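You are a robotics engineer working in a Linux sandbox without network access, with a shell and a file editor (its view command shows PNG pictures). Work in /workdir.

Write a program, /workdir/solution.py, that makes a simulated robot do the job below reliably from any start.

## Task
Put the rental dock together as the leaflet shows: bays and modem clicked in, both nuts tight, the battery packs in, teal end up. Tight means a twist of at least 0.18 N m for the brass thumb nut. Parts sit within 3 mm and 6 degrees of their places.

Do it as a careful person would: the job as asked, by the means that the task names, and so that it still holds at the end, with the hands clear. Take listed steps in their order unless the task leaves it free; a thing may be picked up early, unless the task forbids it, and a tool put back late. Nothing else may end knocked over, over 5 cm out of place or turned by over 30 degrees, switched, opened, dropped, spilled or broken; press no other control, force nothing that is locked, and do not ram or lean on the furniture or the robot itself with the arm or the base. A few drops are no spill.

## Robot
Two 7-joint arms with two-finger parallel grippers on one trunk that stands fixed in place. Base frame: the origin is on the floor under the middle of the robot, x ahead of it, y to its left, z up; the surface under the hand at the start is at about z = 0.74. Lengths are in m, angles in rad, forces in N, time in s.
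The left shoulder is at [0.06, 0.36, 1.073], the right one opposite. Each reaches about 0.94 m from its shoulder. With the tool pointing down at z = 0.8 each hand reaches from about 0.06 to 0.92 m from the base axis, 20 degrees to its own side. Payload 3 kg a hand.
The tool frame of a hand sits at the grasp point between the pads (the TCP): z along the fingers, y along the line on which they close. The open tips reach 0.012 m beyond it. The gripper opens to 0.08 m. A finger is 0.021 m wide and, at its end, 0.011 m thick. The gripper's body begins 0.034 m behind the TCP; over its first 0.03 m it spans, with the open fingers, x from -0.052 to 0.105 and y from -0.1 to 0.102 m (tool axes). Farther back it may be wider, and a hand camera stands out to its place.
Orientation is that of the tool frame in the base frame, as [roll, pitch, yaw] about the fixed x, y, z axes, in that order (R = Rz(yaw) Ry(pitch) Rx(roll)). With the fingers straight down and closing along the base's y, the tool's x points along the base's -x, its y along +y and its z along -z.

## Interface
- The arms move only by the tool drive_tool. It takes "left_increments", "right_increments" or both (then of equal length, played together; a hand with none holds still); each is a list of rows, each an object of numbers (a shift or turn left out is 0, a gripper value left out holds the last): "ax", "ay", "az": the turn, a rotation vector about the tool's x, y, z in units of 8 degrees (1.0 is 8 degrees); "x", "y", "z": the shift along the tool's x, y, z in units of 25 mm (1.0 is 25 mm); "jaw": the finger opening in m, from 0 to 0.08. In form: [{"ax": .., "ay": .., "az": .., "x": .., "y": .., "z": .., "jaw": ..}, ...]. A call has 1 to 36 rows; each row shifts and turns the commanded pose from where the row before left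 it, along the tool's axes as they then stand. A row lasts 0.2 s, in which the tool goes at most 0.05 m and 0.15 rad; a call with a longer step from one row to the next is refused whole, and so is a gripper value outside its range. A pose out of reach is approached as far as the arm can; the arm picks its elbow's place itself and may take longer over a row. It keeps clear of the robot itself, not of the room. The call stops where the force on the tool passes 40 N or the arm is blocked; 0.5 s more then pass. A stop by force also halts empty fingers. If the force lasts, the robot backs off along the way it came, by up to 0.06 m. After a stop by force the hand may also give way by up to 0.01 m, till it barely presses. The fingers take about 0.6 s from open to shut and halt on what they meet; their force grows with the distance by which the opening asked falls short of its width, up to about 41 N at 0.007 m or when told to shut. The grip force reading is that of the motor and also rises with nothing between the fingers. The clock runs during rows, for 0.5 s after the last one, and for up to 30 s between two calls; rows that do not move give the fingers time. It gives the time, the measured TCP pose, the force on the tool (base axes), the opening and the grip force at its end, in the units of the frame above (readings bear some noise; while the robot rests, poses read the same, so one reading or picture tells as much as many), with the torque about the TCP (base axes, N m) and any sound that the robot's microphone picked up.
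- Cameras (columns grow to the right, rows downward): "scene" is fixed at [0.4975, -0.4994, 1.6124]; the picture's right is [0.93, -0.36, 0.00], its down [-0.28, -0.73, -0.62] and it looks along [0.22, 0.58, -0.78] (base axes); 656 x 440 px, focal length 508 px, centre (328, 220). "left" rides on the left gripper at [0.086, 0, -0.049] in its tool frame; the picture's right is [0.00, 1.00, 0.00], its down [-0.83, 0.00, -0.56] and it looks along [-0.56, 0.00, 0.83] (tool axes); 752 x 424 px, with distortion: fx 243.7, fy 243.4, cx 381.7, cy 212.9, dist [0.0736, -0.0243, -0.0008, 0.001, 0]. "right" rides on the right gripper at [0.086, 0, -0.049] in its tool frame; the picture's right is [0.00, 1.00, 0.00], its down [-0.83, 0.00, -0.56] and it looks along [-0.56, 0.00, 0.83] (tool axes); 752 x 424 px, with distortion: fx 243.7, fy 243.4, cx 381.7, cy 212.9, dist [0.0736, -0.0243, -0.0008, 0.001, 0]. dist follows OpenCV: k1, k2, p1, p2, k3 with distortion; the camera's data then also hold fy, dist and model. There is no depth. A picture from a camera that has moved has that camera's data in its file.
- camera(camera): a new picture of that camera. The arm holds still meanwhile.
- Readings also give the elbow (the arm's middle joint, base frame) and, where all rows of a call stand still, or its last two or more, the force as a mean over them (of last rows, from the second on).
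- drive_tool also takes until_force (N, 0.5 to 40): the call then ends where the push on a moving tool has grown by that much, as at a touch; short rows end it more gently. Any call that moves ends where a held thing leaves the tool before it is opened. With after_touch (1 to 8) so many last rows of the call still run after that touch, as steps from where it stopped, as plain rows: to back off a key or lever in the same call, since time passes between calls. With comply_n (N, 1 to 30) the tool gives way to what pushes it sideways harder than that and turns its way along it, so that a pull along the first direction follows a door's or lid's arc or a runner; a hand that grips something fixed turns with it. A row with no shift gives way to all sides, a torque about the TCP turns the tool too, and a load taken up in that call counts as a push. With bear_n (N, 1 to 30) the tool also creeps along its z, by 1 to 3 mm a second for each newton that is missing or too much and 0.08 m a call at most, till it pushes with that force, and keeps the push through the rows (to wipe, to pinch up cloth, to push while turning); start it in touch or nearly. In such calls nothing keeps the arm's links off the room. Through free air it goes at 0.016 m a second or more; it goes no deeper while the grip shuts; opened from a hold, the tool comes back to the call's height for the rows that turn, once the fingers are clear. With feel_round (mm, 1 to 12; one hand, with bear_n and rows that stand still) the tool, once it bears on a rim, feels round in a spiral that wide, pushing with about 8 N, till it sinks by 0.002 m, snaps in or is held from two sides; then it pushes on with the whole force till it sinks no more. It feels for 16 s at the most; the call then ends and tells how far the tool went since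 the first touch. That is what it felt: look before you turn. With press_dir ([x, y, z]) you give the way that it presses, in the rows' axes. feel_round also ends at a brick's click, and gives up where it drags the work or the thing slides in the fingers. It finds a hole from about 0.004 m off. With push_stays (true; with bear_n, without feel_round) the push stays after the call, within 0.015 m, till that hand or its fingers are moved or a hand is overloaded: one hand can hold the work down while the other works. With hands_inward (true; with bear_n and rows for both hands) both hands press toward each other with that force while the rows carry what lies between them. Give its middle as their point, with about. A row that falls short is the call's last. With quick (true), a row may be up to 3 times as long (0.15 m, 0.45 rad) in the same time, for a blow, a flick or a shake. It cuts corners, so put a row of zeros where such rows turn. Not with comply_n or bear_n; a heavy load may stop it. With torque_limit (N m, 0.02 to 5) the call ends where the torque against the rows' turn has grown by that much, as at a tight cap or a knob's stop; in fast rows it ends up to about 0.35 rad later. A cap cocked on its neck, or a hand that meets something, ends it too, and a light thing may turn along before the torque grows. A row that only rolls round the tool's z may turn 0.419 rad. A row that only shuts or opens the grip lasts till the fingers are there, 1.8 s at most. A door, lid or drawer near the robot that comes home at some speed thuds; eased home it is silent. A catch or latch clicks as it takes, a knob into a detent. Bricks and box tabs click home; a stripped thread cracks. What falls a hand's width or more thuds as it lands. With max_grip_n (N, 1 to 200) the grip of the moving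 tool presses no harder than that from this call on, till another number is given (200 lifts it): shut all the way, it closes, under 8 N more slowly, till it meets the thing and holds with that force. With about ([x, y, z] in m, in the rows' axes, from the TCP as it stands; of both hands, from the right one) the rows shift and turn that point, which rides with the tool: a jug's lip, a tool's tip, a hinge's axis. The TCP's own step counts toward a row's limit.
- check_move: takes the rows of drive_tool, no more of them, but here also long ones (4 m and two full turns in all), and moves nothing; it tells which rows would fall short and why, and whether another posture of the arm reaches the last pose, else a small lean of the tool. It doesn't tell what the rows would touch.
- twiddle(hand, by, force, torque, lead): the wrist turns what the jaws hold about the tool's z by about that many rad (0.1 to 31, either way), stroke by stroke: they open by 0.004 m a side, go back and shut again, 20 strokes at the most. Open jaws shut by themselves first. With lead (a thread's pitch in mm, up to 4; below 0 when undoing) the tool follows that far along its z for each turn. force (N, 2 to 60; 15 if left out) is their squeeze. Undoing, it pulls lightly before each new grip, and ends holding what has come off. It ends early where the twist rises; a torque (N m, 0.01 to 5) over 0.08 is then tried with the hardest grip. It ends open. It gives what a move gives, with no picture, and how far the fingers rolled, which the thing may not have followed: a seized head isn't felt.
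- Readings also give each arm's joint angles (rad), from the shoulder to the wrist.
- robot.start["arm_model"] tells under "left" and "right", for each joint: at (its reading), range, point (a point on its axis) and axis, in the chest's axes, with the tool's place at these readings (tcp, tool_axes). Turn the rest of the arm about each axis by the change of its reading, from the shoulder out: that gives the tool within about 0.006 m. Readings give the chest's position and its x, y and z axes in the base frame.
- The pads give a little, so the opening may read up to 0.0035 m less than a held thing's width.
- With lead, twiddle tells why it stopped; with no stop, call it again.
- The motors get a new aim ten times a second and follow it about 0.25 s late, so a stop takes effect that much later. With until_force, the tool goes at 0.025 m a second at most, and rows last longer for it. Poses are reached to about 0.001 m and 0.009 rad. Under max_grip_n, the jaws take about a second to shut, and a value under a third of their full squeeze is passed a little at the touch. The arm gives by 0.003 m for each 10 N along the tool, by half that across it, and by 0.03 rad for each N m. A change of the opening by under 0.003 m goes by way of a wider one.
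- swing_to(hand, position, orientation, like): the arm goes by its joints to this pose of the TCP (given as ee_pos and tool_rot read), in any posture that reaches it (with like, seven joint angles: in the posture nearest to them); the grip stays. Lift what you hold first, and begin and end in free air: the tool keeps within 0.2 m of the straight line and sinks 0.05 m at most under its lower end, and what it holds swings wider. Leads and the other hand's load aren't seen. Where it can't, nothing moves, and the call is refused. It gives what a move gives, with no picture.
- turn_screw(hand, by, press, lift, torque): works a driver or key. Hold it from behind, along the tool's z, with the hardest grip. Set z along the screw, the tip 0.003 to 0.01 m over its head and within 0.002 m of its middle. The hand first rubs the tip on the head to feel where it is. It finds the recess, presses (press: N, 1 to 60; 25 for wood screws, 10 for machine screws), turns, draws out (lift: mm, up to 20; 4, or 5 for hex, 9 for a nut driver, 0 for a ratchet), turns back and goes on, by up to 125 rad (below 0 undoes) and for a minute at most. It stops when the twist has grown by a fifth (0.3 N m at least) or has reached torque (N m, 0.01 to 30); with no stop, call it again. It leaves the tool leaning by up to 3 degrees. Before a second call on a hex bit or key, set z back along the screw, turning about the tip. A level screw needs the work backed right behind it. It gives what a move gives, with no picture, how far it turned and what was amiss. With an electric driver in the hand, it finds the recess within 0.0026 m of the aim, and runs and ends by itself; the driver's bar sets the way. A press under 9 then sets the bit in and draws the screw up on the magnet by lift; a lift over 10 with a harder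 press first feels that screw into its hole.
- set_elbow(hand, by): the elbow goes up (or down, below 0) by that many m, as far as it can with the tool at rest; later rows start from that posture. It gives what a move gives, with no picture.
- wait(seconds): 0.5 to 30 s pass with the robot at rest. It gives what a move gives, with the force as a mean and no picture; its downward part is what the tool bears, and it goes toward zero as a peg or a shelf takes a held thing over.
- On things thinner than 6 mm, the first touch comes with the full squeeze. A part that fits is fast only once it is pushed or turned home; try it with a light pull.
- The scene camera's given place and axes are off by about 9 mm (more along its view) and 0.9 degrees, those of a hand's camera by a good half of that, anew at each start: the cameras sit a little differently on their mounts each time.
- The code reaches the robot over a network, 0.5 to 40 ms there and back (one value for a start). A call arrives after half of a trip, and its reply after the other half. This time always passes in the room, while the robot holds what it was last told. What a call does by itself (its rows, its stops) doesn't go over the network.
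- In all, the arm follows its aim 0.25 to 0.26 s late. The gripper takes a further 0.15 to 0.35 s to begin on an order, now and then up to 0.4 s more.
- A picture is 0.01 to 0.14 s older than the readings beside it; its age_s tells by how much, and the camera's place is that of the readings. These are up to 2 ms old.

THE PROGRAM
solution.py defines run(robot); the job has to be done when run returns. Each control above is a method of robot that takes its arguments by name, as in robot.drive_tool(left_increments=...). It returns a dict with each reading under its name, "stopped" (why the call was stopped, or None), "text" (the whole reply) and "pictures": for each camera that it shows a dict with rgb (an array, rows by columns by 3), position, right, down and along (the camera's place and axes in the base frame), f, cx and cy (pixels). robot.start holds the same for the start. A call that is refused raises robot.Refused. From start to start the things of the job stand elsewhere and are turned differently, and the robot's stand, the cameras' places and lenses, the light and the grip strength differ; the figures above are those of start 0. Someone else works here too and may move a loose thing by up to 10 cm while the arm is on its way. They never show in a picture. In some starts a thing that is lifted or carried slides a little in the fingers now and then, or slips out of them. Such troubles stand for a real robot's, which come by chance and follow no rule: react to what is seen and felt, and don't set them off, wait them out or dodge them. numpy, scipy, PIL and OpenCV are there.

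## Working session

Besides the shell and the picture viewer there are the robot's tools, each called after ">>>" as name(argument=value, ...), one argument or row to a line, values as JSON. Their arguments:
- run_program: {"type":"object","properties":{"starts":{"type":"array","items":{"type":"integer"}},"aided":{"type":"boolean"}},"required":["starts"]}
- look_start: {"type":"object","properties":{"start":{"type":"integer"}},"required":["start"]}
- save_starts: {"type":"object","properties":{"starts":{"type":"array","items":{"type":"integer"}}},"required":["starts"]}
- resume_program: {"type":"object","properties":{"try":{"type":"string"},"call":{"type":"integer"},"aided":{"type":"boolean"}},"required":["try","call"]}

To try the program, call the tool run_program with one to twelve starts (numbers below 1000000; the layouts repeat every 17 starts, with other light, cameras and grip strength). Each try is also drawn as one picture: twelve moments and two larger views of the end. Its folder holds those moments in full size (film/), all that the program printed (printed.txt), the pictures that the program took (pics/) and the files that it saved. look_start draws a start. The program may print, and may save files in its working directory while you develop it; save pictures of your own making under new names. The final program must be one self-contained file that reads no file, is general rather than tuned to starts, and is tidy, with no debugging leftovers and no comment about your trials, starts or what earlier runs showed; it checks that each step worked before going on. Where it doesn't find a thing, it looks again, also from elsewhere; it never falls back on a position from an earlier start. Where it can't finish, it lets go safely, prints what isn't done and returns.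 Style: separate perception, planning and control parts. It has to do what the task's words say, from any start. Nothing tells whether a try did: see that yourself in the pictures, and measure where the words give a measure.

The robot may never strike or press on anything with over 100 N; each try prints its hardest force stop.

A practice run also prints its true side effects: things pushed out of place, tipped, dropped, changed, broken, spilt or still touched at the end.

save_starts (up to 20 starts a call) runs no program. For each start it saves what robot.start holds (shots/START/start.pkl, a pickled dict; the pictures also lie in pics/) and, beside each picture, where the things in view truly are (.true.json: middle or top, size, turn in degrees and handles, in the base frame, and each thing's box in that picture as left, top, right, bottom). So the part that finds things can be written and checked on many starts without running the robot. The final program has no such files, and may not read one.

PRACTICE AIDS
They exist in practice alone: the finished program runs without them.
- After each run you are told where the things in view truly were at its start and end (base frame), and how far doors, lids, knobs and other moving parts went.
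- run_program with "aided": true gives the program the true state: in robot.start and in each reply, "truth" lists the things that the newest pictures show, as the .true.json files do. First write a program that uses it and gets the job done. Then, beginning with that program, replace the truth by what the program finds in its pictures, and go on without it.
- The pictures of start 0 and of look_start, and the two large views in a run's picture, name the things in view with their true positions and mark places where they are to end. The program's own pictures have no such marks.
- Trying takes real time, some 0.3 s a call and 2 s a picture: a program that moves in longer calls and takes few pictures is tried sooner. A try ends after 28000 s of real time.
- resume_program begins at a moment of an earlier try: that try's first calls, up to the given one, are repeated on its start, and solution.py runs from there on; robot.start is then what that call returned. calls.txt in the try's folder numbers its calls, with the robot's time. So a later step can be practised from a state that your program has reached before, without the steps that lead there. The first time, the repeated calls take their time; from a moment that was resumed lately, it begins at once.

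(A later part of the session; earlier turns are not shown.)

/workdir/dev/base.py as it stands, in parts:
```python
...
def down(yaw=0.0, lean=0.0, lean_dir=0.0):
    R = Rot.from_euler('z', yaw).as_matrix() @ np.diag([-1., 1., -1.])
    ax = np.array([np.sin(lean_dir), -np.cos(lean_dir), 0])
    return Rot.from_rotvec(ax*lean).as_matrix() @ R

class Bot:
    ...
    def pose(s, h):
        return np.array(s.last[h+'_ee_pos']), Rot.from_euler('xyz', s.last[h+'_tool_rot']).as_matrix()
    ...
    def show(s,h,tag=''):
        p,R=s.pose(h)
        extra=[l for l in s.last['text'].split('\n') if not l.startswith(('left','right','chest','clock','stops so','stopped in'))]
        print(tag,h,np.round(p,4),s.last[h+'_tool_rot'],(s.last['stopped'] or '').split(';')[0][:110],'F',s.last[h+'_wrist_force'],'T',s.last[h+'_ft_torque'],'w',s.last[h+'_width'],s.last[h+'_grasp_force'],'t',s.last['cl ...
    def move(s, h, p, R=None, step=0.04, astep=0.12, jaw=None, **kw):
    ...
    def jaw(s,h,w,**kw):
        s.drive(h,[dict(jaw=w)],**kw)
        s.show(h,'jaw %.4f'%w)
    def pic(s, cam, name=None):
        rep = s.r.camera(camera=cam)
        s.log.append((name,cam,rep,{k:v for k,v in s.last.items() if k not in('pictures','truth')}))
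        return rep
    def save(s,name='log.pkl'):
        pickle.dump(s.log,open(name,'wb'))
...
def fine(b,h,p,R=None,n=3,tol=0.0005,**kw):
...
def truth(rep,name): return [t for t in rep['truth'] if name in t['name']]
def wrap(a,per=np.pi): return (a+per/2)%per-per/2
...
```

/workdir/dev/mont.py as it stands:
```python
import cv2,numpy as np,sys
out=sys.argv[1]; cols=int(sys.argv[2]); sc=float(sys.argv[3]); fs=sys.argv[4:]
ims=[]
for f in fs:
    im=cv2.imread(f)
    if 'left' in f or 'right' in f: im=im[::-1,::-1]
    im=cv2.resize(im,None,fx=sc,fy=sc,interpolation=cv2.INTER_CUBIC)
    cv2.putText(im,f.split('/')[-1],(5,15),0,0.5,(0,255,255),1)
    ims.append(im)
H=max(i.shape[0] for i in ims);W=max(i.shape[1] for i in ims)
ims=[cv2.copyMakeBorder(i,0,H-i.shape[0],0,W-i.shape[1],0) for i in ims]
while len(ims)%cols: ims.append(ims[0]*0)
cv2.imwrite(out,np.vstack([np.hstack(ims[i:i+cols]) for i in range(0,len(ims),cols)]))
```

>>> run_program(
  starts=[0],
  aided=true,
)

```text
start 0: the program ran to its end; ended at 272 s after 184 calls; force stops 0; side effects: none; picture: runs/007_start0/film.png
truly, at the start (base frame, m): dock cover middle [0.82, 0.06, 0.771], turned -90.0 degrees; rent sign middle [0.815, -0.2, 0.803], turned -90.0 degrees; slim battery pack middle [0.625, -0.12, 0.808], turned -90.0 degrees; slim battery pack middle [0.625, -0.175, 0.808], turned -90.0 degrees; slim battery pack middle [0.625, -0.23, 0.808], turned -90.0 degrees; charging bay middle [0.607, 0.225, 0.773], turned -66.0 degrees; charging bay middle [0.794, 0.343, 0.773], turned -175.0 degrees; charging bay middle [0.594, 0.43, 0.773], turned 150.0 degrees; modem plug middle [0.556, -0.028, 0.763], turned 30.0 degrees; brass thumb nut middle [0.88, 0.21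, 0.756], turned -152.0 degrees; brass thumb nut middle [0.752, 0.389, 0.756], turned 79.0 degrees; rental dock case middle [0.65, 0.06, 0.783], turned -90.0 degrees; rental dock board middle [0.735, 0.06, 0.758], turned -90.0 degrees
truly, at the end (base frame, m): dock cover middle [0.82, 0.06, 0.771], turned -90.0 degrees; rent sign middle [0.815, -0.2, 0.803], turned -90.0 degrees; slim battery pack middle [0.625, -0.12, 0.808], turned -90.0 degrees; slim battery pack middle [0.625, -0.175, 0.808], turned -90.0 degrees; slim battery pack middle [0.625, -0.23, 0.808], turned -90.0 degrees; charging bay middle [0.699, 0.432, 0.773], turned -90.0 degrees; charging bay middle [0.794, 0.343, 0.773], turned -175.0 degrees; charging bay middle [0.594, 0.43, 0.773], turned 150.0 degrees; modem plug middle [0.556, -0.028, 0.763], turned 31.0 degrees; brass thumb nut middle [0.88, 0.21, 0.756], turned -151.0 degrees; brass thumb nut middle [0.752, 0.389, 0.756], turned 80.0 degrees; rental dock case middle [0.65, 0.06, 0.783], turned -90.0 degrees; rental dock board middle [0.735, 0.06, 0.758], turned -90.0 degrees
jaw 0.0000 left [0.607  0.2248 0.7974] [-3.135, 0.003, -2.725]  F [-0.5, 0.4, 0.7] T [-0.01, -0.01, -0.02] w 0.0222 41.1 t 8.0 []
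jaw 0.0400 left [0.6993 0.4311 0.7976] [3.14, -0.005, -3.14]  F [0.5, -0.8, 0.0] T [-0.03, -0.01, -0.01] w 0.0403 0.1 t 14.8 []
PROBE 0 -20 4.0 True [0.0, 0.0, 0.01]
PROBE 0 -25 9.6 True [0.01, 0.0, -0.02]
PROBE 0 -29 13.1 True [0.02, 0.02, -0.04]
PROBE 0 -35 26.2 True [0.02, -0.01, 0.0]
PROBE 0 -50 23.2 True [-0.01, 0.01, -0.01]
PROBE 0 -65 24.0 True [0.02, 0.01, 0.01]
PROBE 0 -85 30.0 True [-0.03, -0.02, -0.01]
PROBE 0 -92 34.5 True [0.0, 0.01, 0.03]
PROBE 0 -100 34.5 True [-0.03, -0.02, -0.01]
PROBE 0 -107 52.6 True [-0.02, 0.04, 0.02]
PROBE 15 -60 25.3 True [0.01, 0.02, 0.03]
PROBE 22 -60 27.2 True [-0.04, -0.01, 0.0]
PROBE 28 -60 29.8 True [-0.03, -0.02, 0.04]
PROBE 34 -60 35.1 True [-0.04, 0.01, 0.02]
PROBE -22 -60 26.8 True [-0.01, -0.01, 0.0]
PROBE -28 -60 28.9 True [0.01, -0.02, 0.01]
PROBE -34 -60 33.6 True [0.0, 0.02, 0.02]
PROBE 22 -90 34.1 True [-0.04, -0.01, -0.01]
PROBE 28 -90 34.2 True [0.03, 0.02, -0.01]
PROBE -45 -40 45.4 True [-0.02, 0.0, 0.0]
PROBE -45 -25 48.5 True [-0.03, -0.01, -0.03]
PROBE -45 0 45.3 True [0.03, 0.02, -0.03]
PROBE -54 0 45.6 True [-0.04, 0.01, -0.01]
PROBE -60 0 56.3 False [0.0, 0.02, 0.01]
PROBE 50 0 55.2 False [-0.01, 0.05, 0.01]
PROBE 80 0 56.8 False [0.0, -0.02, -0.02]
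PROBE 92 0 49.8 True [0.03, 0.01, 0.0]
PROBE 104 0 55.4 True [-0.02, -0.01, 0.02]
PROBE 112 0 54.0 False [0.01, 0.05, 0.01]
PROBE 92 -18 57.4 False [-0.01, -0.01, 0.0]
PROBE 92 -24 56.5 False [0.0, 0.04, 0.0]
PROBE 0 75 -5.4 False [-0.01, 0.02, 0.0]
PROBE 0 92 -4.7 False [0.0, 0.02, 0.02]
PROBE 0 102 7.5 False [-0.01, 0.02, 0.01]
```

```bash
cd /workdir; R=$(ls -d runs/*|tail -1); grep -v "^jaw" $R/printed.txt | sed 's/stopped in row . *(.* hand): the force on the tool/ /' | cut -c1-200 | awk '{print $1,$2,$3,$4,$5}' | paste -sd'|'
```

```text
PROBE 0 -20 4.0 True|PROBE 0 -25 9.6 True|PROBE 0 -29 13.1 True|PROBE 0 -35 26.2 True|PROBE 0 -50 23.2 True|PROBE 0 -65 24.0 True|PROBE 0 -85 30.0 True|PROBE 0 -92 34.5 True|PROBE 0 -100 34.5 True|PROBE 0 -107 52.6 True|PROBE 15 -60 25.3 True|PROBE 22 -60 27.2 True|PROBE 28 -60 29.8 True|PROBE 34 -60 35.1 True|PROBE -22 -60 26.8 True|PROBE -28 -60 28.9 True|PROBE -34 -60 33.6 True|PROBE 22 -90 34.1 True|PROBE 28 -90 34.2 True|PROBE -45 -40 45.4 True|PROBE -45 -25 48.5 True|PROBE -45 0 45.3 True|PROBE -54 0 45.6 True|PROBE -60 0 56.3 False|PROBE 50 0 55.2 False|PROBE 80 0 56.8 False|PROBE 92 0 49.8 True|PROBE 104 0 55.4 True|PROBE 112 0 54.0 False|PROBE 92 -18 57.4 False|PROBE 92 -24 56.5 False|PROBE 0 75 -5.4 False|PROBE 0 92 -4.7 False|PROBE 0 102 7.5 False
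```

```bash
cd /workdir; cat >> dev/base.py <<'E'
def press(b,h,f,d=0.03,tag='',step=0.001):
    b.move(h,b.pose(h)[0]-[0,0,d],step=step,until_force=f); b.show(h,'PRESS '+tag)
def tr(b,h,*names):
    r=b.pic(h); print([(t['name'][-6:],t['centre'],t['yaw'],t['tilt']) for n in names for t in truth(r,n)]); return r
E
cat > dev/e6.py <<'E'
def run(robot):
    b=Bot(robot)
    b.move('right',[0.45,-0.45,1.05],down())
    h='left'
    C=np.array([0.65,0.06,0])
    x,y=0.556,-0.028
    R=down(np.radians(2))
    b.move(h,[x,y,0.92],R,jaw=0.042)
    fine(b,h,[x,y,0.85],R,step=0.02)
    b.move(h,[x,y,0.776],R,step=0.004,until_force=3)
    b.pic(h)
    b.jaw(h,0); b.pic(h)
    b.move(h,[x,y,0.89],step=0.02); b.pic(h)
    b.move(h,[0.67,0.32,0.89],down(np.pi/2))
    fine(b,h,[0.67,0.32,0.785],down(np.pi/2),step=0.02)
    press(b,h,2); b.jaw(h,0.04); b.move(h,[0.67,0.32,0.85])
    b.move(h,[0.68,0.32,0.85],down(0,0.0)); tr(b,h,'modem'); b.move(h,[0.66,0.32,0.79],down(0,0.3)); b.pic(h)
    b.move(h,[0.66,0.32,0.88],down())
    for k,(x,y,yaw) in enumerate([(0.607,0.225,-66),(0.794,0.343,-175),(0.594,0.43,150)]):
        R=down(wrap(np.radians(yaw+90)))
        b.move(h,[x,y,0.88],R,jaw=0.045)
        fine(b,h,[x,y,0.798],R,step=0.02)
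        b.jaw(h,0)
        off=b.pose(h)[0]-[x,y,0.748]
        b.move(h,[x,y,0.89],step=0.02)
        t=C+[-0.015,(k-1)*0.045,0]
        b.move(h,t+[0,0,0.89],down())
        fine(b,h,t+[0,0,0.771+off[2]],down(),step=0.02); b.show(h,'above')
        press(b,h,25,tag='off %.4f'%off[2])
        b.jaw(h,0.034)
        b.move(h,t+[0,0,0.89],step=0.02)
    b.move(h,[0.67,0.32,0.89],down(),jaw=0.045)
    r=tr(b,h,'modem','case','bay')
    m=truth(r,'modem')[0]; x,y=m['centre'][:2]
    R=down(wrap(np.radians(m['yaw']+90)))
    fine(b,h,[x,y,0.779],R,step=0.02); b.pic(h); b.jaw(h,0); b.pic(h)
    off=b.pose(h)[0]-[x,y,0.748]
    b.move(h,[x,y,0.87],step=0.02); b.pic(h)
    t=C+[0.044,0.070,0]
    b.move(h,t+[0,0,0.87],down())
    fine(b,h,t+[0,0,0.771+off[2]],down(),step=0.02); b.pic(h); b.show(h,'above')
    press(b,h,5,tag='off %.4f'%off[2]);press(b,h,25)
    b.jaw(h,0.038); b.pic(h)
    b.move(h,t+[0,0,0.87],step=0.02); tr(b,h,'modem','case')
    b.save()
E
cat dev/base.py dev/e6.py > solution.py
```

```text
(no output)
```

>>> run_program(
  starts=[0],
  aided=true,
)

```text
start 0: the program ran to its end; ended at 123 s after 79 calls; force stops 1, the hardest at 44 N; side effects: none; picture: runs/008_start0/film.png
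truly, at the start (base frame, m): dock cover middle [0.82, 0.06, 0.771], turned -90.0 degrees; rent sign middle [0.815, -0.2, 0.803], turned -90.0 degrees; slim battery pack middle [0.625, -0.12, 0.808], turned -90.0 degrees; slim battery pack middle [0.625, -0.175, 0.808], turned -90.0 degrees; slim battery pack middle [0.625, -0.23, 0.808], turned -90.0 degrees; charging bay middle [0.607, 0.225, 0.773], turned -66.0 degrees; charging bay middle [0.794, 0.343, 0.773], turned -175.0 degrees; charging bay middle [0.594, 0.43, 0.773], turned 150.0 degrees; modem plug middle [0.556, -0.028, 0.763], turned 30.0 degrees; brass thumb nut middle [0.88, 0.21, 0.756], turned -152.0 degrees; brass thumb nut middle [0.752, 0.389, 0.756], turned 79.0 degrees; rental dock case middle [0.65, 0.06, 0.783], turned -90.0 degrees; rental dock board middle [0.735, 0.06, 0.758], turned -90.0 degrees
truly, at the end (base frame, m): dock cover middle [0.82, 0.06, 0.771], turned -90.0 degrees; rent sign middle [0.815, -0.2, 0.803], turned -90.0 degrees; slim battery pack middle [0.626, -0.12, 0.808], turned -90.0 degrees; slim battery pack middle [0.625, -0.176, 0.808], turned -90.0 degrees; slim battery pack middle [0.625, -0.231, 0.808], turned -90.0 degrees; charging bay middle [0.644, -0.035, 0.785], turned -88.0 degrees; charging bay middle [0.642, 0.011, 0.786], turned -87.0 degrees; charging bay middle [0.64, 0.05, 0.791], turned 92.0 degrees; modem plug middle [0.556, -0.029, 0.763], turned 30.0 degrees; brass thumb nut middle [0.88, 0.21, 0.756], turned -151.0 degrees; brass thumb nut middle [0.752, 0.389, 0.756], turned 80.0 degrees; rental dock board middle [0.735, 0.059, 0.758], turned -90.0 degrees; rental dock case middle [0.657, 0.011, 0.783], turned -88.0 degrees; rental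 dock leaflet middle [1.098, -0.027, 0.873], turned -80.0 degrees
.06] w 0.0225 41.0 t 73.8 ['heard: snap']
jaw 0.0340 left [0.6354 0.06   0.8086] [3.14, -0.002, -3.136]  F [0.2, 0.0, 0.1] T [0.03, 0.01, -0.01] w 0.0342 0.0 t 75.2 []
jaw 0.0000 left [0.5937 0.4301 0.7965] [3.141, 0.002, -2.096]  F [0.2, -0.1, -0.3] T [0.01, 0.04, 0.01] w 0.0227 40.4 t 83.0 []
above left [0.6349 0.1059 0.8196] [-3.138, -0.007, 3.14]  F [-0.5, 0.6, 0.4] T [0.04, 0.03, -0.01] w 0.0227 40.3 t 90.3 []
move left [0.6349 0.1059 0.7896] err [ 0.2 -0.8 18.6] [-0.03 -0.11 -0.02] stopped in row 25 (left hand): the force on the tool changed by as much as was asked F [1.0, 0.2, 1.5] w 0.0227 t 95.8 ['heard: snap']
PRESS off 0.0485 left [0.6351 0.1051 0.8082] [-3.141, 0.002, -3.142] stopped in row 25 (left hand): the force on the tool changed by as much as was asked F [1.0, 0.2, 1.5] T [0.07, 0.15, -0.07] w 0.0227 41.5 t 95.8 ['heard: snap']
jaw 0.0340 left [0.6343 0.1051 0.8075] [-3.141, 0.002, -3.142]  F [0.5, -0.7, 0.2] T [0.03, 0.01, -0.03] w 0.0345 0.1 t 97.2 []
[('m plug', [0.556, -0.028, 0.763], 31.0, 0), ('k case', [0.651, 0.06, 0.783], -90.0, 0), ('ng bay', [0.636, 0.015, 0.785], -90.0, 0), ('ng bay', [0.636, 0.061, 0.786], -90.0, 3), ('ng bay', [0.635, 0.105, 0.785], 90.0, 0)]
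move left [ 0.556 -0.028  0.779] err [29.  79.8 26.7] [ 1.26 -1.17 13.18] stopped in row 18 (left hand): the force on the tool passed its limit at 44 N (the readings are from after the F [-0.1, 4.9, 1.7] w 0.0458 t 104.6 
jaw 0.0000 left [0.5845 0.0513 0.8061] [3.124, -0.007, 2.333]  F [-1.8, 1.0, 2.0] T [-0.02, -0.03, 0.03] w 0.0 30.2 t 106.0 []
above left [0.6943 0.1298 0.829 ] [3.141, 0.002, 3.14]  F [0.0, 0.4, 0.5] T [0.02, -0.01, -0.02] w 0.0 30.9 t 111.5 []
PRESS off 0.0581 left [0.6942 0.1296 0.8061] [3.141, 0.0, 3.14] stopped in row 27 (left hand): the force on the tool changed by as much as was asked F [-0.7, 0.1, 0.3] T [-0.01, 0.03, 0.04] w 0.0 31.0 t 117.5 []
move left [0.6942 0.1296 0.7761] err [ 0.3  0.4 29.9] [-0.   -0.11  0.  ] stopped in row 13 (left hand): the force on the tool changed by as much as was asked F [-0.5, 0.5, 3.8] w 0.0 t 120.5 
PRESS  left [0.6945 0.13   0.806 ] [3.141, 0.002, 3.14] stopped in row 13 (left hand): the force on the tool changed by as much as was asked F [-0.5, 0.5, 3.8] T [0.0, 0.03, 0.0] w 0.0 30.3 t 120.5 []
jaw 0.0380 left [0.6943 0.1299 0.8056] [3.141, 0.002, 3.14]  F [0.2, 0.0, 0.4] T [0.0, -0.04, 0.02] w 0.0381 0.0 t 121.7 []
[('m plug', [0.556, -0.029, 0.763], 30.0, 0), ('k case', [0.657, 0.011, 0.783], -88.0, 0)]
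```

```bash
cd /workdir; R=$(ls -d runs/*|tail -1); tail -1 $R/calls.txt; grep -v "^jaw 0.03" $R/printed.txt | sed 's/stopped in row [0-9]* *(.* hand): the force on the tool changed by as much as was asked/touch/' | cut -c1-220 | head -22;  P=$R/pics; python3 dev/mont.py tmp/a.png 3 0.8 $(ls $P/*_left.png | tail -12)
```

```text
79 123.0 s camera
jaw 0.0000 left [ 0.5554 -0.0273  0.7963] [-3.136, 0.002, -3.112]  F [-1.7, 0.8, 1.1] T [-0.05, -0.02, -0.05] w 0.0003 32.1 t 13.6 []
PRESS  left [0.671  0.3197 0.7601] [3.136, -0.005, -1.572] touch F [0.0, 0.9, 1.0] T [0.02, 0.05, 0.0] w 0.0003 31.5 t 27.5 []
jaw 0.0400 left [0.671  0.3197 0.7602] [3.136, -0.005, -1.572]  F [-0.1, -0.5, 0.4] T [-0.01, 0.01, -0.01] w 0.04 0.0 t 28.8 []
[('m plug', [0.556, -0.028, 0.763], 31.0, 0)]
jaw 0.0000 left [0.6065 0.2245 0.7978] [3.14, 0.004, -2.723]  F [0.0, -0.5, 0.7] T [0.01, -0.04, 0.02] w 0.0223 41.3 t 42.1 []
above left [0.6354 0.0147 0.821 ] [-3.136, -0.001, 3.141]  F [0.0, 0.4, 0.3] T [-0.02, 0.0, 0.05] w 0.0222 40.8 t 47.3 []
move left [0.6354 0.0147 0.791 ] err [-0.4 -0.1 18.6] [-0.02 -0.17 -0.03] touch F [-0.8, 0.9, 0.7] w 0.0222 t 52.6 ['heard: snap']
PRESS off 0.0498 left [0.635  0.0146 0.8096] [3.142, 0.003, 3.141] touch F [-0.8, 0.9, 0.7] T [0.04, 0.09, 0.04] w 0.0222 41.3 t 52.6 ['heard: snap']
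jaw 0.0000 left [0.7939 0.3433 0.7975] [3.138, -0.004, 1.66]  F [0.7, -0.2, 0.3] T [-0.01, 0.0, 0.01] w 0.0225 40.5 t 61.8 []
above left [0.6353 0.0603 0.8205] [3.14, 0.0, -3.136]  F [-0.1, 0.1, -1.1] T [0.03, 0.01, -0.02] w 0.0225 41.0 t 68.5 []
move left [0.6353 0.0603 0.7905] err [-0.3 -0.5 19. ] [0.09 0.11 0.32] touch F [-0.1, -1.0, 0.7] w 0.0225 t 73.8 ['heard: snap']
PRESS off 0.0495 left [0.635  0.0598 0.8095] [3.14, -0.002, -3.136] touch F [-0.1, -1.0, 0.7] T [0.0, -0.11, 0.06] w 0.0225 41.0 t 73.8 ['heard: snap']
jaw 0.0000 left [0.5937 0.4301 0.7965] [3.141, 0.002, -2.096]  F [0.2, -0.1, -0.3] T [0.01, 0.04, 0.01] w 0.0227 40.4 t 83.0 []
above left [0.6349 0.1059 0.8196] [-3.138, -0.007, 3.14]  F [-0.5, 0.6, 0.4] T [0.04, 0.03, -0.01] w 0.0227 40.3 t 90.3 []
move left [0.6349 0.1059 0.7896] err [ 0.2 -0.8 18.6] [-0.03 -0.11 -0.02] touch F [1.0, 0.2, 1.5] w 0.0227 t 95.8 ['heard: snap']
PRESS off 0.0485 left [0.6351 0.1051 0.8082] [-3.141, 0.002, -3.142] touch F [1.0, 0.2, 1.5] T [0.07, 0.15, -0.07] w 0.0227 41.5 t 95.8 ['heard: snap']
[('m plug', [0.556, -0.028, 0.763], 31.0, 0), ('k case', [0.651, 0.06, 0.783], -90.0, 0), ('ng bay', [0.636, 0.015, 0.785], -90.0, 0), ('ng bay', [0.636, 0.061, 0.786], -90.0, 3), ('ng bay', [0.635, 0.105, 0.785], 90.0, 
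move left [ 0.556 -0.028  0.779] err [29.  79.8 26.7] [ 1.26 -1.17 13.18] stopped in row 18 (left hand): the force on the tool passed its limit at 44 N (the readings are from after the F [-0.1, 4.9, 1.7] w 0.0458 t 104.6
jaw 0.0000 left [0.5845 0.0513 0.8061] [3.124, -0.007, 2.333]  F [-1.8, 1.0, 2.0] T [-0.02, -0.03, 0.03] w 0.0 30.2 t 106.0 []
above left [0.6943 0.1298 0.829 ] [3.141, 0.002, 3.14]  F [0.0, 0.4, 0.5] T [0.02, -0.01, -0.02] w 0.0 30.9 t 111.5 []
PRESS off 0.0581 left [0.6942 0.1296 0.8061] [3.141, 0.0, 3.14] touch F [-0.7, 0.1, 0.3] T [-0.01, 0.03, 0.04] w 0.0 31.0 t 117.5 []
move left [0.6942 0.1296 0.7761] err [ 0.3  0.4 29.9] [-0.   -0.11  0.  ] touch F [-0.5, 0.5, 3.8] w 0.0 t 120.5 
```

View /workdir/tmp/a.png

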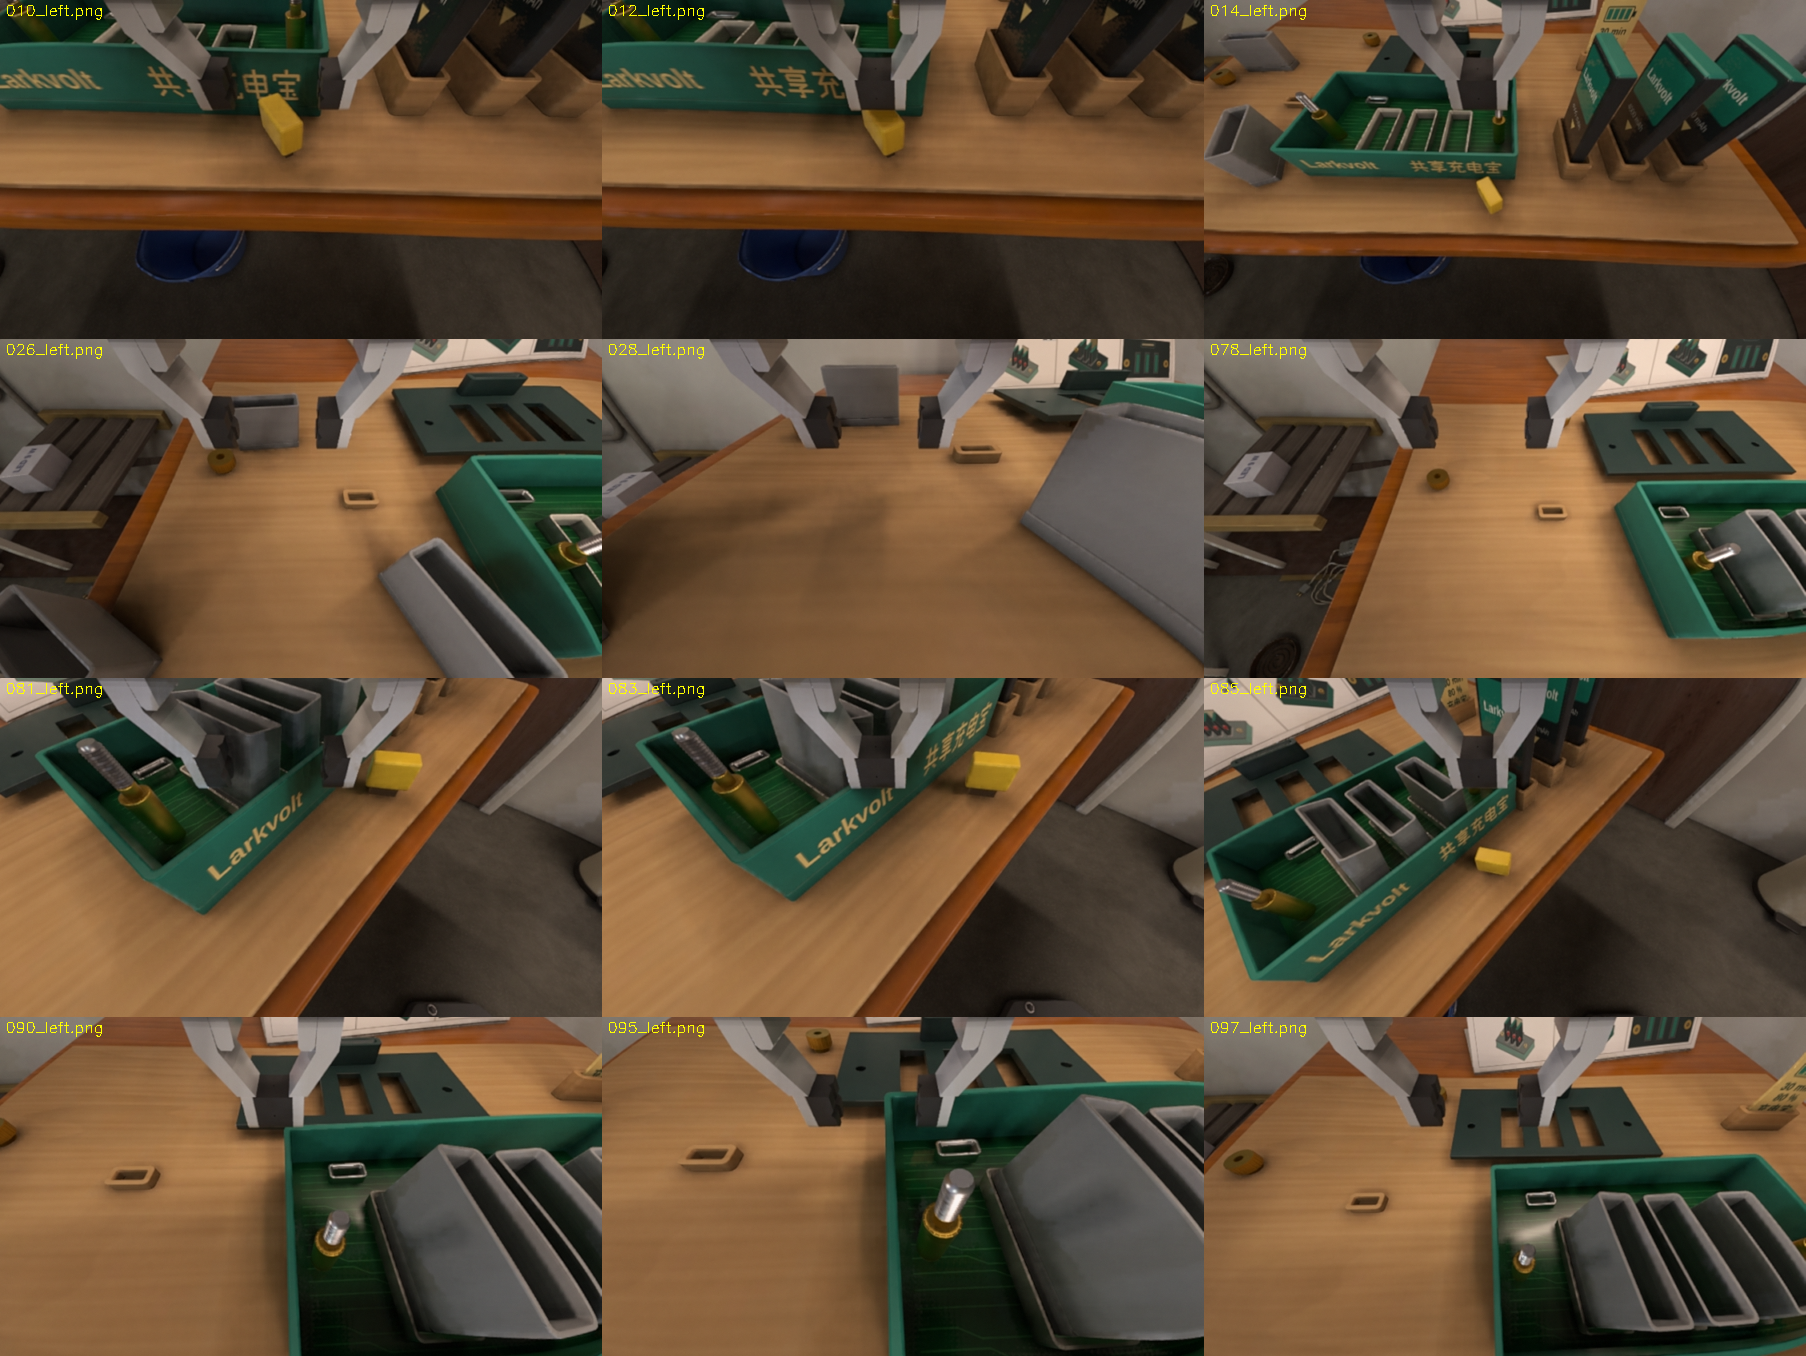

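```bash
cd /workdir; grep -n "" runs/008_start0/calls.txt | sed -n '60,68p' | paste -sd'|'; cat > dev/e7.py <<'E'
def run(robot):
    b=Bot(robot)
    h='left'
    C=np.array([0.651,0.06,0])
    x,y=0.556,-0.028
    R=down(np.radians(5),0.42,np.radians(5))
    b.move(h,[x,y,0.92],R,jaw=0.042)
    fine(b,h,[x,y,0.81],R,step=0.02)
    b.move(h,[x,y,0.775],R,step=0.004,until_force=3)
    b.jaw(h,0); b.pic(h)
    b.move(h,[x,y,0.89],step=0.02); b.pic(h)
    R=down(np.pi/2,0.42,np.pi/2)
    b.move(h,[0.67,0.35,0.89],R)
    fine(b,h,[0.67,0.35,0.785],R,step=0.02)
    press(b,h,2); b.jaw(h,0.04); b.move(h,[0.67,0.35,0.85])
    b.move(h,[0.68,0.35,0.85],down(0,0.0)); b.move(h,[0.65,0.35,0.79],down(0,0.3)); b.pic(h)
    b.move(h,[0.67,0.35,0.85],down(),jaw=0.045)
    r=tr(b,h,'modem','case','bay')
    m=truth(r,'modem')[0]; x,y=m['centre'][:2]
    assert y>0.3
    R=down(wrap(np.radians(m['yaw']+90)))
    fine(b,h,[x,y,0.779],R,step=0.02); b.jaw(h,0); b.pic(h)
    off=b.pose(h)[0]-[x,y,0.748]
    b.move(h,[x,y,0.87],step=0.02); b.pic(h)
    t=C+[0.044,0.070,0]
    b.move(h,t+[0,0,0.87],down())
    fine(b,h,t+[0,0,0.771+off[2]],down(),step=0.02); b.pic(h); b.show(h,'above')
    press(b,h,5,tag='off %.4f'%off[2]);press(b,h,25)
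    b.jaw(h,0.038); b.pic(h)
    b.move(h,t+[0,0,0.87],step=0.02); tr(b,h,'modem','case','bay')
    b.save()
E
cat dev/base.py dev/e7.py > solution.py
```

```text
60:60 97.2 s drive_tool|61:61 98.7 s drive_tool|62:62 100.4 s drive_tool|63:63 100.4 s camera|64:64 104.6 s drive_tool|65:65 104.7 s camera|66:66 106.0 s drive_tool|67:67 106.0 s camera|68:68 107.7 s drive_tool
```

>>> resume_program(
  try="runs/008_start0",
  call=61,
  aided=true,
)

```text
start 0: the program ran to its end; ended at 152 s after 42 calls; force stops 0; side effects: none; picture: runs/009_start0/film.png
truly, at the start (base frame, m): dock cover middle [0.82, 0.06, 0.771], turned -90.0 degrees; rent sign middle [0.815, -0.2, 0.803], turned -90.0 degrees; slim battery pack middle [0.625, -0.12, 0.808], turned -90.0 degrees; slim battery pack middle [0.625, -0.175, 0.808], turned -90.0 degrees; slim battery pack middle [0.625, -0.23, 0.808], turned -90.0 degrees; charging bay middle [0.607, 0.225, 0.773], turned -66.0 degrees; charging bay middle [0.794, 0.343, 0.773], turned -175.0 degrees; charging bay middle [0.594, 0.43, 0.773], turned 150.0 degrees; modem plug middle [0.556, -0.028, 0.763], turned 30.0 degrees; brass thumb nut middle [0.88, 0.21, 0.756], turned -152.0 degrees; brass thumb nut middle [0.752, 0.389, 0.756], turned 79.0 degrees; rental dock case middle [0.65, 0.06, 0.783], turned -90.0 degrees; rental dock board middle [0.735, 0.06, 0.758], turned -90.0 degrees
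truly, at the end (base frame, m): dock cover middle [0.82, 0.06, 0.771], turned -90.0 degrees; rent sign middle [0.815, -0.2, 0.803], turned -90.0 degrees; slim battery pack middle [0.626, -0.12, 0.808], turned -90.0 degrees; slim battery pack middle [0.625, -0.175, 0.808], turned -90.0 degrees; slim battery pack middle [0.625, -0.23, 0.808], turned -90.0 degrees; charging bay middle [0.637, 0.016, 0.785], turned -91.0 degrees; charging bay middle [0.637, 0.059, 0.786], turned -90.0 degrees; charging bay middle [0.637, 0.106, 0.785], turned 89.0 degrees; modem plug middle [0.697, 0.13, 0.775], turned 90.0 degrees; brass thumb nut middle [0.88, 0.21, 0.756], turned -151.0 degrees; brass thumb nut middle [0.752, 0.389, 0.756], turned 80.0 degrees; rental dock case middle [0.652, 0.061, 0.783], turned -90.0 degrees; rental dock board middle [0.735, 0.06, 0.758], turned -90.0 degrees; rental dock leaflet middle [1.098, -0.027, 0.873], turned -80.0 degrees
jaw 0.0000 left [ 0.5556 -0.0287  0.7762] [-3.14, 0.424, -3.056]  F [-1.0, -0.3, -0.4] T [0.0, 0.01, 0.0] w 0.013 41.0 t 110.0 []
PRESS  left [0.6697 0.3507 0.7762] [3.14, 0.419, -1.571] stopped in row 11 (left hand): the force on the tool changed by as much as was asked F [0.1, 1.0, 1.1] T [0.02, 0.05, 0.0] w 0.0129 40.7 t 122.6 []
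jaw 0.0400 left [0.6697 0.3507 0.7762] [3.14, 0.419, -1.571]  F [0.0, -0.5, 0.0] T [-0.01, 0.02, -0.01] w 0.04 0.0 t 124.1 []
[('m plug', [0.669, 0.347, 0.763], 90.0, 0), ('k case', [0.65, 0.06, 0.783], -90.0, 0), ('ng bay', [0.635, 0.015, 0.785], -90.0, 0), ('ng bay', [0.635, 0.059, 0.786], -90.0, 4), ('ng bay', [0.635, 0.105, 0.785], 90.0, 0)]
jaw 0.0000 left [0.6692 0.3473 0.7801] [3.136, -0.004, -3.14]  F [0.0, -0.1, 0.1] T [-0.02, 0.01, 0.03] w 0.0288 41.5 t 135.8 []
above left [0.6957 0.1308 0.8025] [-3.138, 0.0, -3.141]  F [-1.2, 0.5, 0.1] T [-0.03, 0.0, -0.01] w 0.0288 40.6 t 142.6 []
PRESS off 0.0321 left [0.6945 0.1307 0.798 ] [-3.138, 0.0, -3.141] stopped in row 8 (left hand): the force on the tool changed by as much as was asked F [0.0, 0.2, -0.4] T [0.0, -0.02, -0.01] w 0.0288 41.0 t 144.7 []
move left [0.6945 0.1307 0.768 ] err [ 2.1 -0.4 24. ] [ 0.41 -0.   -0.13] stopped in row 21 (left hand): the force on the tool changed by as much as was asked F [-0.9, 0.2, 2.4] w 0.0288 t 149.5 ['heard: snap']
PRESS  left [0.6966 0.1303 0.792 ] [3.138, 0.0, 3.14] stopped in row 21 (left hand): the force on the tool changed by as much as was asked F [-0.9, 0.2, 2.4] T [-0.04, 0.07, 0.0] w 0.0288 40.9 t 149.5 ['heard: snap']
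jaw 0.0380 left [0.6955 0.1309 0.7907] [3.138, 0.0, 3.14]  F [-0.4, 0.3, -0.4] T [0.01, 0.03, 0.01] w 0.0378 0.0 t 150.6 []
[('m plug', [0.697, 0.13, 0.775], 90.0, 0), ('k case', [0.652, 0.061, 0.783], -90.0, 0), ('ng bay', [0.637, 0.016, 0.785], -91.0, 0), ('ng bay', [0.637, 0.059, 0.786], -90.0, 4), ('ng bay', [0.637, 0.106, 0.785], 89.0, 0)]
```

```bash
cd /workdir; cat > dev/last.sh <<'E'
R=$(ls -d runs/*|tail -1); echo $R; tail -1 $R/calls.txt; P=$R/pics; python3 dev/mont.py tmp/a.png 3 0.8 $(ls $P/*_left.png $P/*_right.png| tail -${1:-9})
E
bash dev/last.sh 9
```

```text
runs/009_start0
103 151.9 s camerals: cannot access 'runs/009_start0/pics/*_right.png': No such file or directory
```

View /workdir/tmp/a.png

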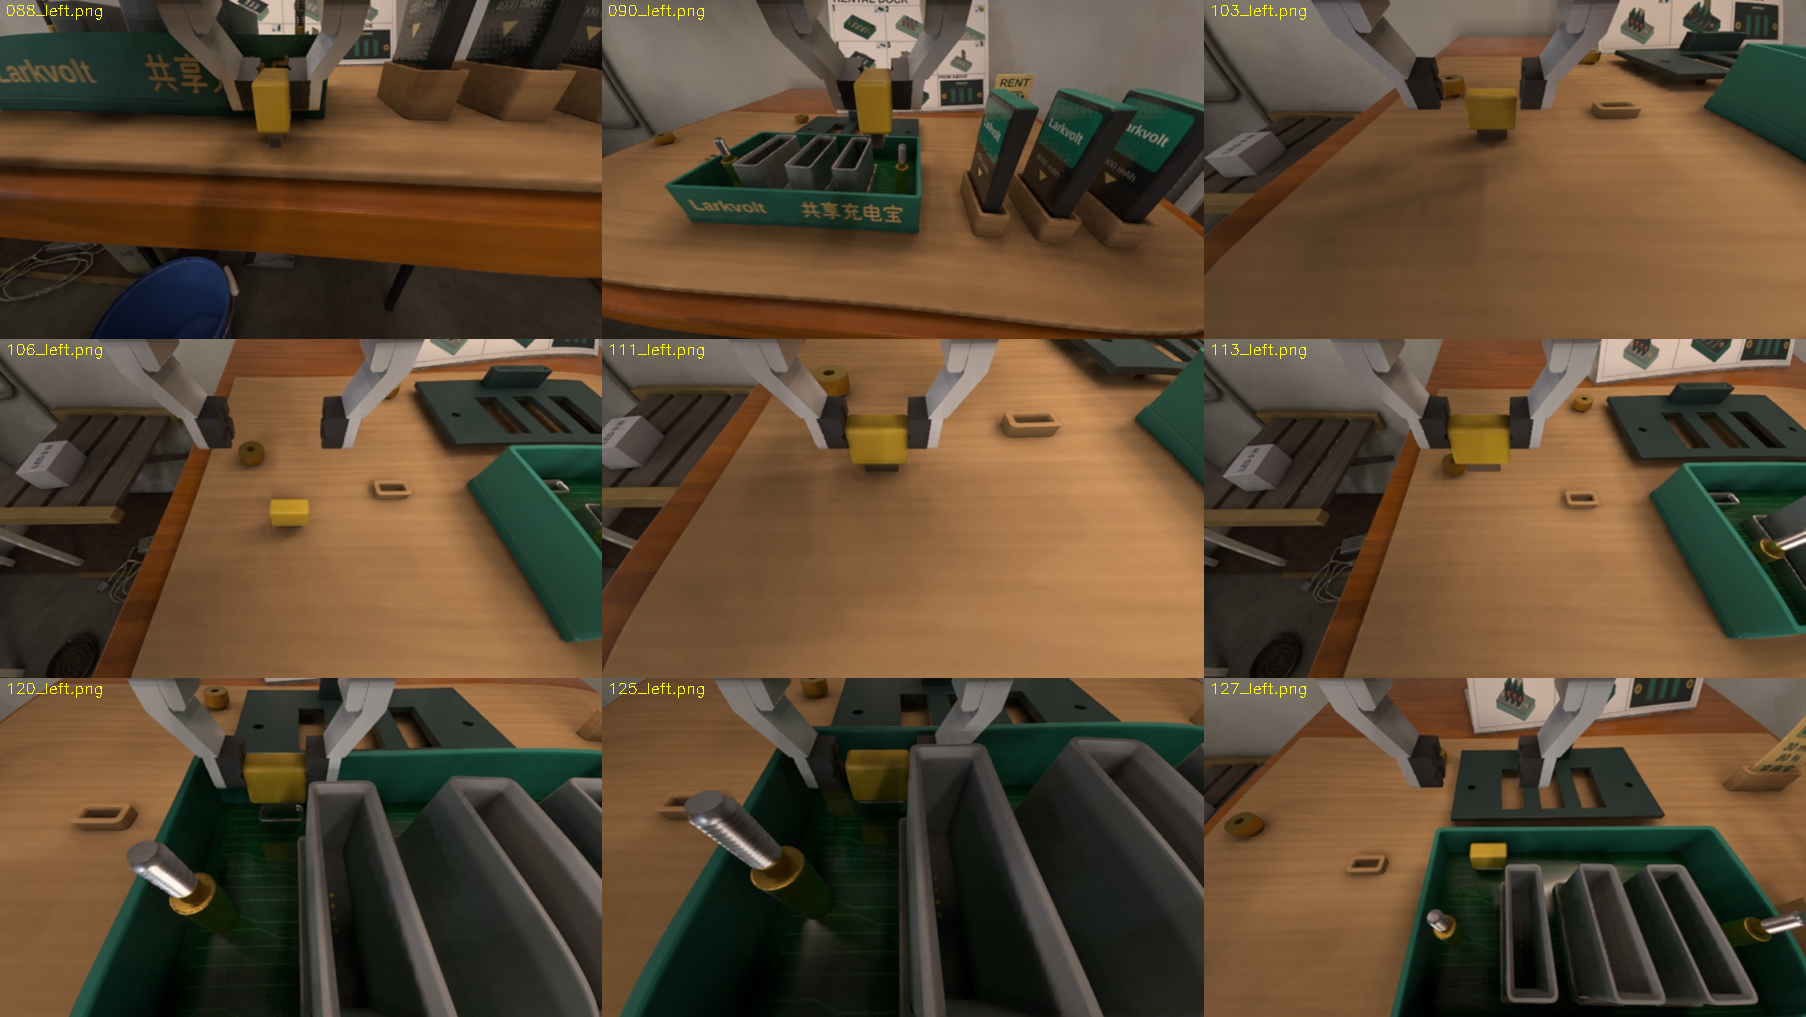

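```bash
cd /workdir; cat > dev/e8.py <<'E'
def run(robot):
    b=Bot(robot)
    h='left'
    C=np.array([0.652,0.0605,0])
    for i in range(3):
        b.last=robot.wait(seconds=1); tr(b,h,'bay')
    R=down(0,0.45,0)
    g=np.array([0.871,0.06,0.778])
    b.move(h,g+[-0.02,0,0.09],R,jaw=0.08)
    b.move(h,g+[0,0,0.03],R,step=0.02)
    fine(b,h,g,R,step=0.01); b.show(h,'at')
    b.jaw(h,0); b.pic(h)
    off=b.pose(h)[0]-[0.82,0.06,0.758]
    b.move(h,g+[-0.01,0,0.085],step=0.01); b.last=robot.wait(seconds=1); b.show(h,'carry'); tr(b,h,'cover')
    b.move(h,C+off+[0,0,0.845],step=0.02)
    b.move('right',[0.62,-0.15,0.98],down(np.pi/2*0.8))
    fine(b,h,C+off+[0,0,0.825],R,step=0.01); tr(b,h,'cover'); b.pic('right'); b.pic('scene')
    press(b,h,4,0.04,tag='off %.4f'%off[2]); tr(b,h,'cover','bay'); b.pic('right')
    press(b,h,10,0.04,tag='off %.4f'%off[2]); tr(b,h,'cover','bay'); b.pic('right')
    b.jaw(h,0.08); b.move(h,b.pose(h)[0]+[0,0,0.08]); tr(b,h,'cover','bay','case'); b.pic('right')
    b.save()
E
cat dev/base.py dev/e8.py > solution.py
```

```text
(no output)
```

>>> resume_program(
  try="runs/009_start0",
  call=102,
  aided=true,
)

```text
start 0: the program ran to its end; ended at 182 s after 35 calls; force stops 0; side effects: none; picture: runs/010_start0/film.png
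truly, at the start (base frame, m): dock cover middle [0.82, 0.06, 0.771], turned -90.0 degrees; rent sign middle [0.815, -0.2, 0.803], turned -90.0 degrees; slim battery pack middle [0.625, -0.12, 0.808], turned -90.0 degrees; slim battery pack middle [0.625, -0.175, 0.808], turned -90.0 degrees; slim battery pack middle [0.625, -0.23, 0.808], turned -90.0 degrees; charging bay middle [0.607, 0.225, 0.773], turned -66.0 degrees; charging bay middle [0.794, 0.343, 0.773], turned -175.0 degrees; charging bay middle [0.594, 0.43, 0.773], turned 150.0 degrees; modem plug middle [0.556, -0.028, 0.763], turned 30.0 degrees; brass thumb nut middle [0.88, 0.21, 0.756], turned -152.0 degrees; brass thumb nut middle [0.752, 0.389, 0.756], turned 79.0 degrees; rental dock case middle [0.65, 0.06, 0.783], turned -90.0 degrees; rental dock board middle [0.735, 0.06, 0.758], turned -90.0 degrees
truly, at the end (base frame, m): dock cover middle [0.651, 0.062, 0.821], turned -90.0 degrees; rent sign middle [0.815, -0.2, 0.803], turned -90.0 degrees; slim battery pack middle [0.626, -0.12, 0.808], turned -90.0 degrees; slim battery pack middle [0.625, -0.175, 0.808], turned -90.0 degrees; slim battery pack middle [0.625, -0.23, 0.808], turned -90.0 degrees; charging bay middle [0.636, 0.015, 0.785], turned -90.0 degrees; charging bay middle [0.636, 0.059, 0.786], turned -90.0 degrees; charging bay middle [0.636, 0.106, 0.785], turned 90.0 degrees; brass thumb nut middle [0.88, 0.21, 0.756], turned -151.0 degrees; brass thumb nut middle [0.752, 0.389, 0.756], turned 80.0 degrees; rental dock case middle [0.651, 0.061, 0.783], turned -90.0 degrees; rental dock board middle [0.735, 0.06, 0.758], turned -90.0 degrees; rental dock leaflet middle [1.098, -0.027, 0.873], turned -80.0 degrees
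y', [0.636, 0.016, 0.785], -90.0, 0), ('ng bay', [0.636, 0.059, 0.786], -90.0, 4), ('ng bay', [0.635, 0.106, 0.785], 90.0, 0)]
[('ng bay', [0.636, 0.016, 0.785], -90.0, 0), ('ng bay', [0.636, 0.059, 0.786], -90.0, 4), ('ng bay', [0.635, 0.106, 0.785], 90.0, 0)]
move left [0.871 0.06  0.778] err [0.9 0.1 1.1] [-0.02 -0.52  0.2 ]  F [0.0, 0.3, 4.4] w 0.0799 t 159.7 
move left [0.871 0.06  0.778] err [0.3 0.4 1. ] [ 0.03 -0.06  0.22]  F [1.3, -0.3, 5.9] w 0.0799 t 160.4 
at left [0.8713 0.0604 0.779 ] [3.141, 0.451, -3.138]  F [1.3, -0.3, 5.9] T [-0.1, 0.0, -0.01] w 0.0799 0.0 t 160.4 []
jaw 0.0000 left [0.8714 0.0602 0.7791] [3.141, 0.451, -3.14]  F [-1.1, 1.6, 6.6] T [-0.06, -0.1, -0.01] w 0.0713 40.8 t 162.1 []
move left [0.861 0.06  0.863] err [-1.5 -0.1 -4.5] [0.19 0.29 0.06]  F [-0.3, 0.4, -2.6] w 0.0713 t 164.4 
carry left [0.8597 0.06   0.8587] [3.138, 0.445, -3.14]  F [0.3, 0.4, -2.1] T [0.0, -0.04, -0.03] w 0.0713 41.6 t 165.9 []
[(' cover', [0.809, 0.06, 0.851], -90.0, 0)]
move left [0.7034 0.0607 0.8461] err [ 2.  -0.7 -1. ] [-0.19  0.17  0.  ]  F [-0.1, -0.1, -2.5] w 0.0713 t 171.9 
[(' cover', [0.653, 0.061, 0.837], -90.0, 0)]
PRESS off 0.0211 left [0.7023 0.0593 0.8396] [3.136, 0.452, 3.138] stopped in row 9 (left hand): the force on the tool changed by as much as was asked F [-0.2, -0.6, -1.9] T [-0.02, -0.03, -0.05] w 0.0713 41.2 t 175.6 []
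[(' cover', [0.652, 0.06, 0.831], -90.0, 0), ('ng bay', [0.636, 0.016, 0.785], -90.0, 0), ('ng bay', [0.636, 0.059, 0.786], -90.0, 3), ('ng bay', [0.636, 0.106, 0.785], 90.0, 0)]
move left [0.7023 0.0593 0.7996] err [ 0.1  0.8 31.2] [-0.1   0.4  -0.05] stopped in row 15 (left hand): the force on the tool changed by as much as was asked F [-4.4, 0.7, 0.8] w 0.0713 t 179.1 
PRESS off 0.0211 left [0.7024 0.0601 0.8308] [3.138, 0.445, 3.138] stopped in row 15 (left hand): the force on the tool changed by as much as was asked F [-4.4, 0.7, 0.8] T [-0.03, 0.09, 0.05] w 0.0713 41.2 t 179.1 []
[(' cover', [0.652, 0.06, 0.823], -90.0, 0), ('ng bay', [0.636, 0.015, 0.785], -90.0, 0), ('ng bay', [0.636, 0.059, 0.786], -90.0, 4), ('ng bay', [0.636, 0.106, 0.785], 90.0, 0)]
jaw 0.0800 left [0.7024 0.0602 0.8311] [3.14, 0.445, 3.138]  F [0.7, 0.7, 0.8] T [-0.03, 0.01, -0.02] w 0.0802 0.1 t 181.1 []
[(' cover', [0.651, 0.062, 0.821], -90.0, 7), ('ng bay', [0.636, 0.015, 0.785], -90.0, 0), ('ng bay', [0.636, 0.059, 0.786], -90.0, 4), ('ng bay', [0.636, 0.106, 0.785], 90.0, 0), ('k case', [0.651, 0.061, 0.783], -90.0, 0)]
```

```bash
cd /workdir; sed -i 's#ls $P/\*_left.png $P/\*_right.png#ls $P/*.png#' dev/last.sh; bash dev/last.sh 9
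```

```text
runs/010_start0
137 182.0 s camera
```

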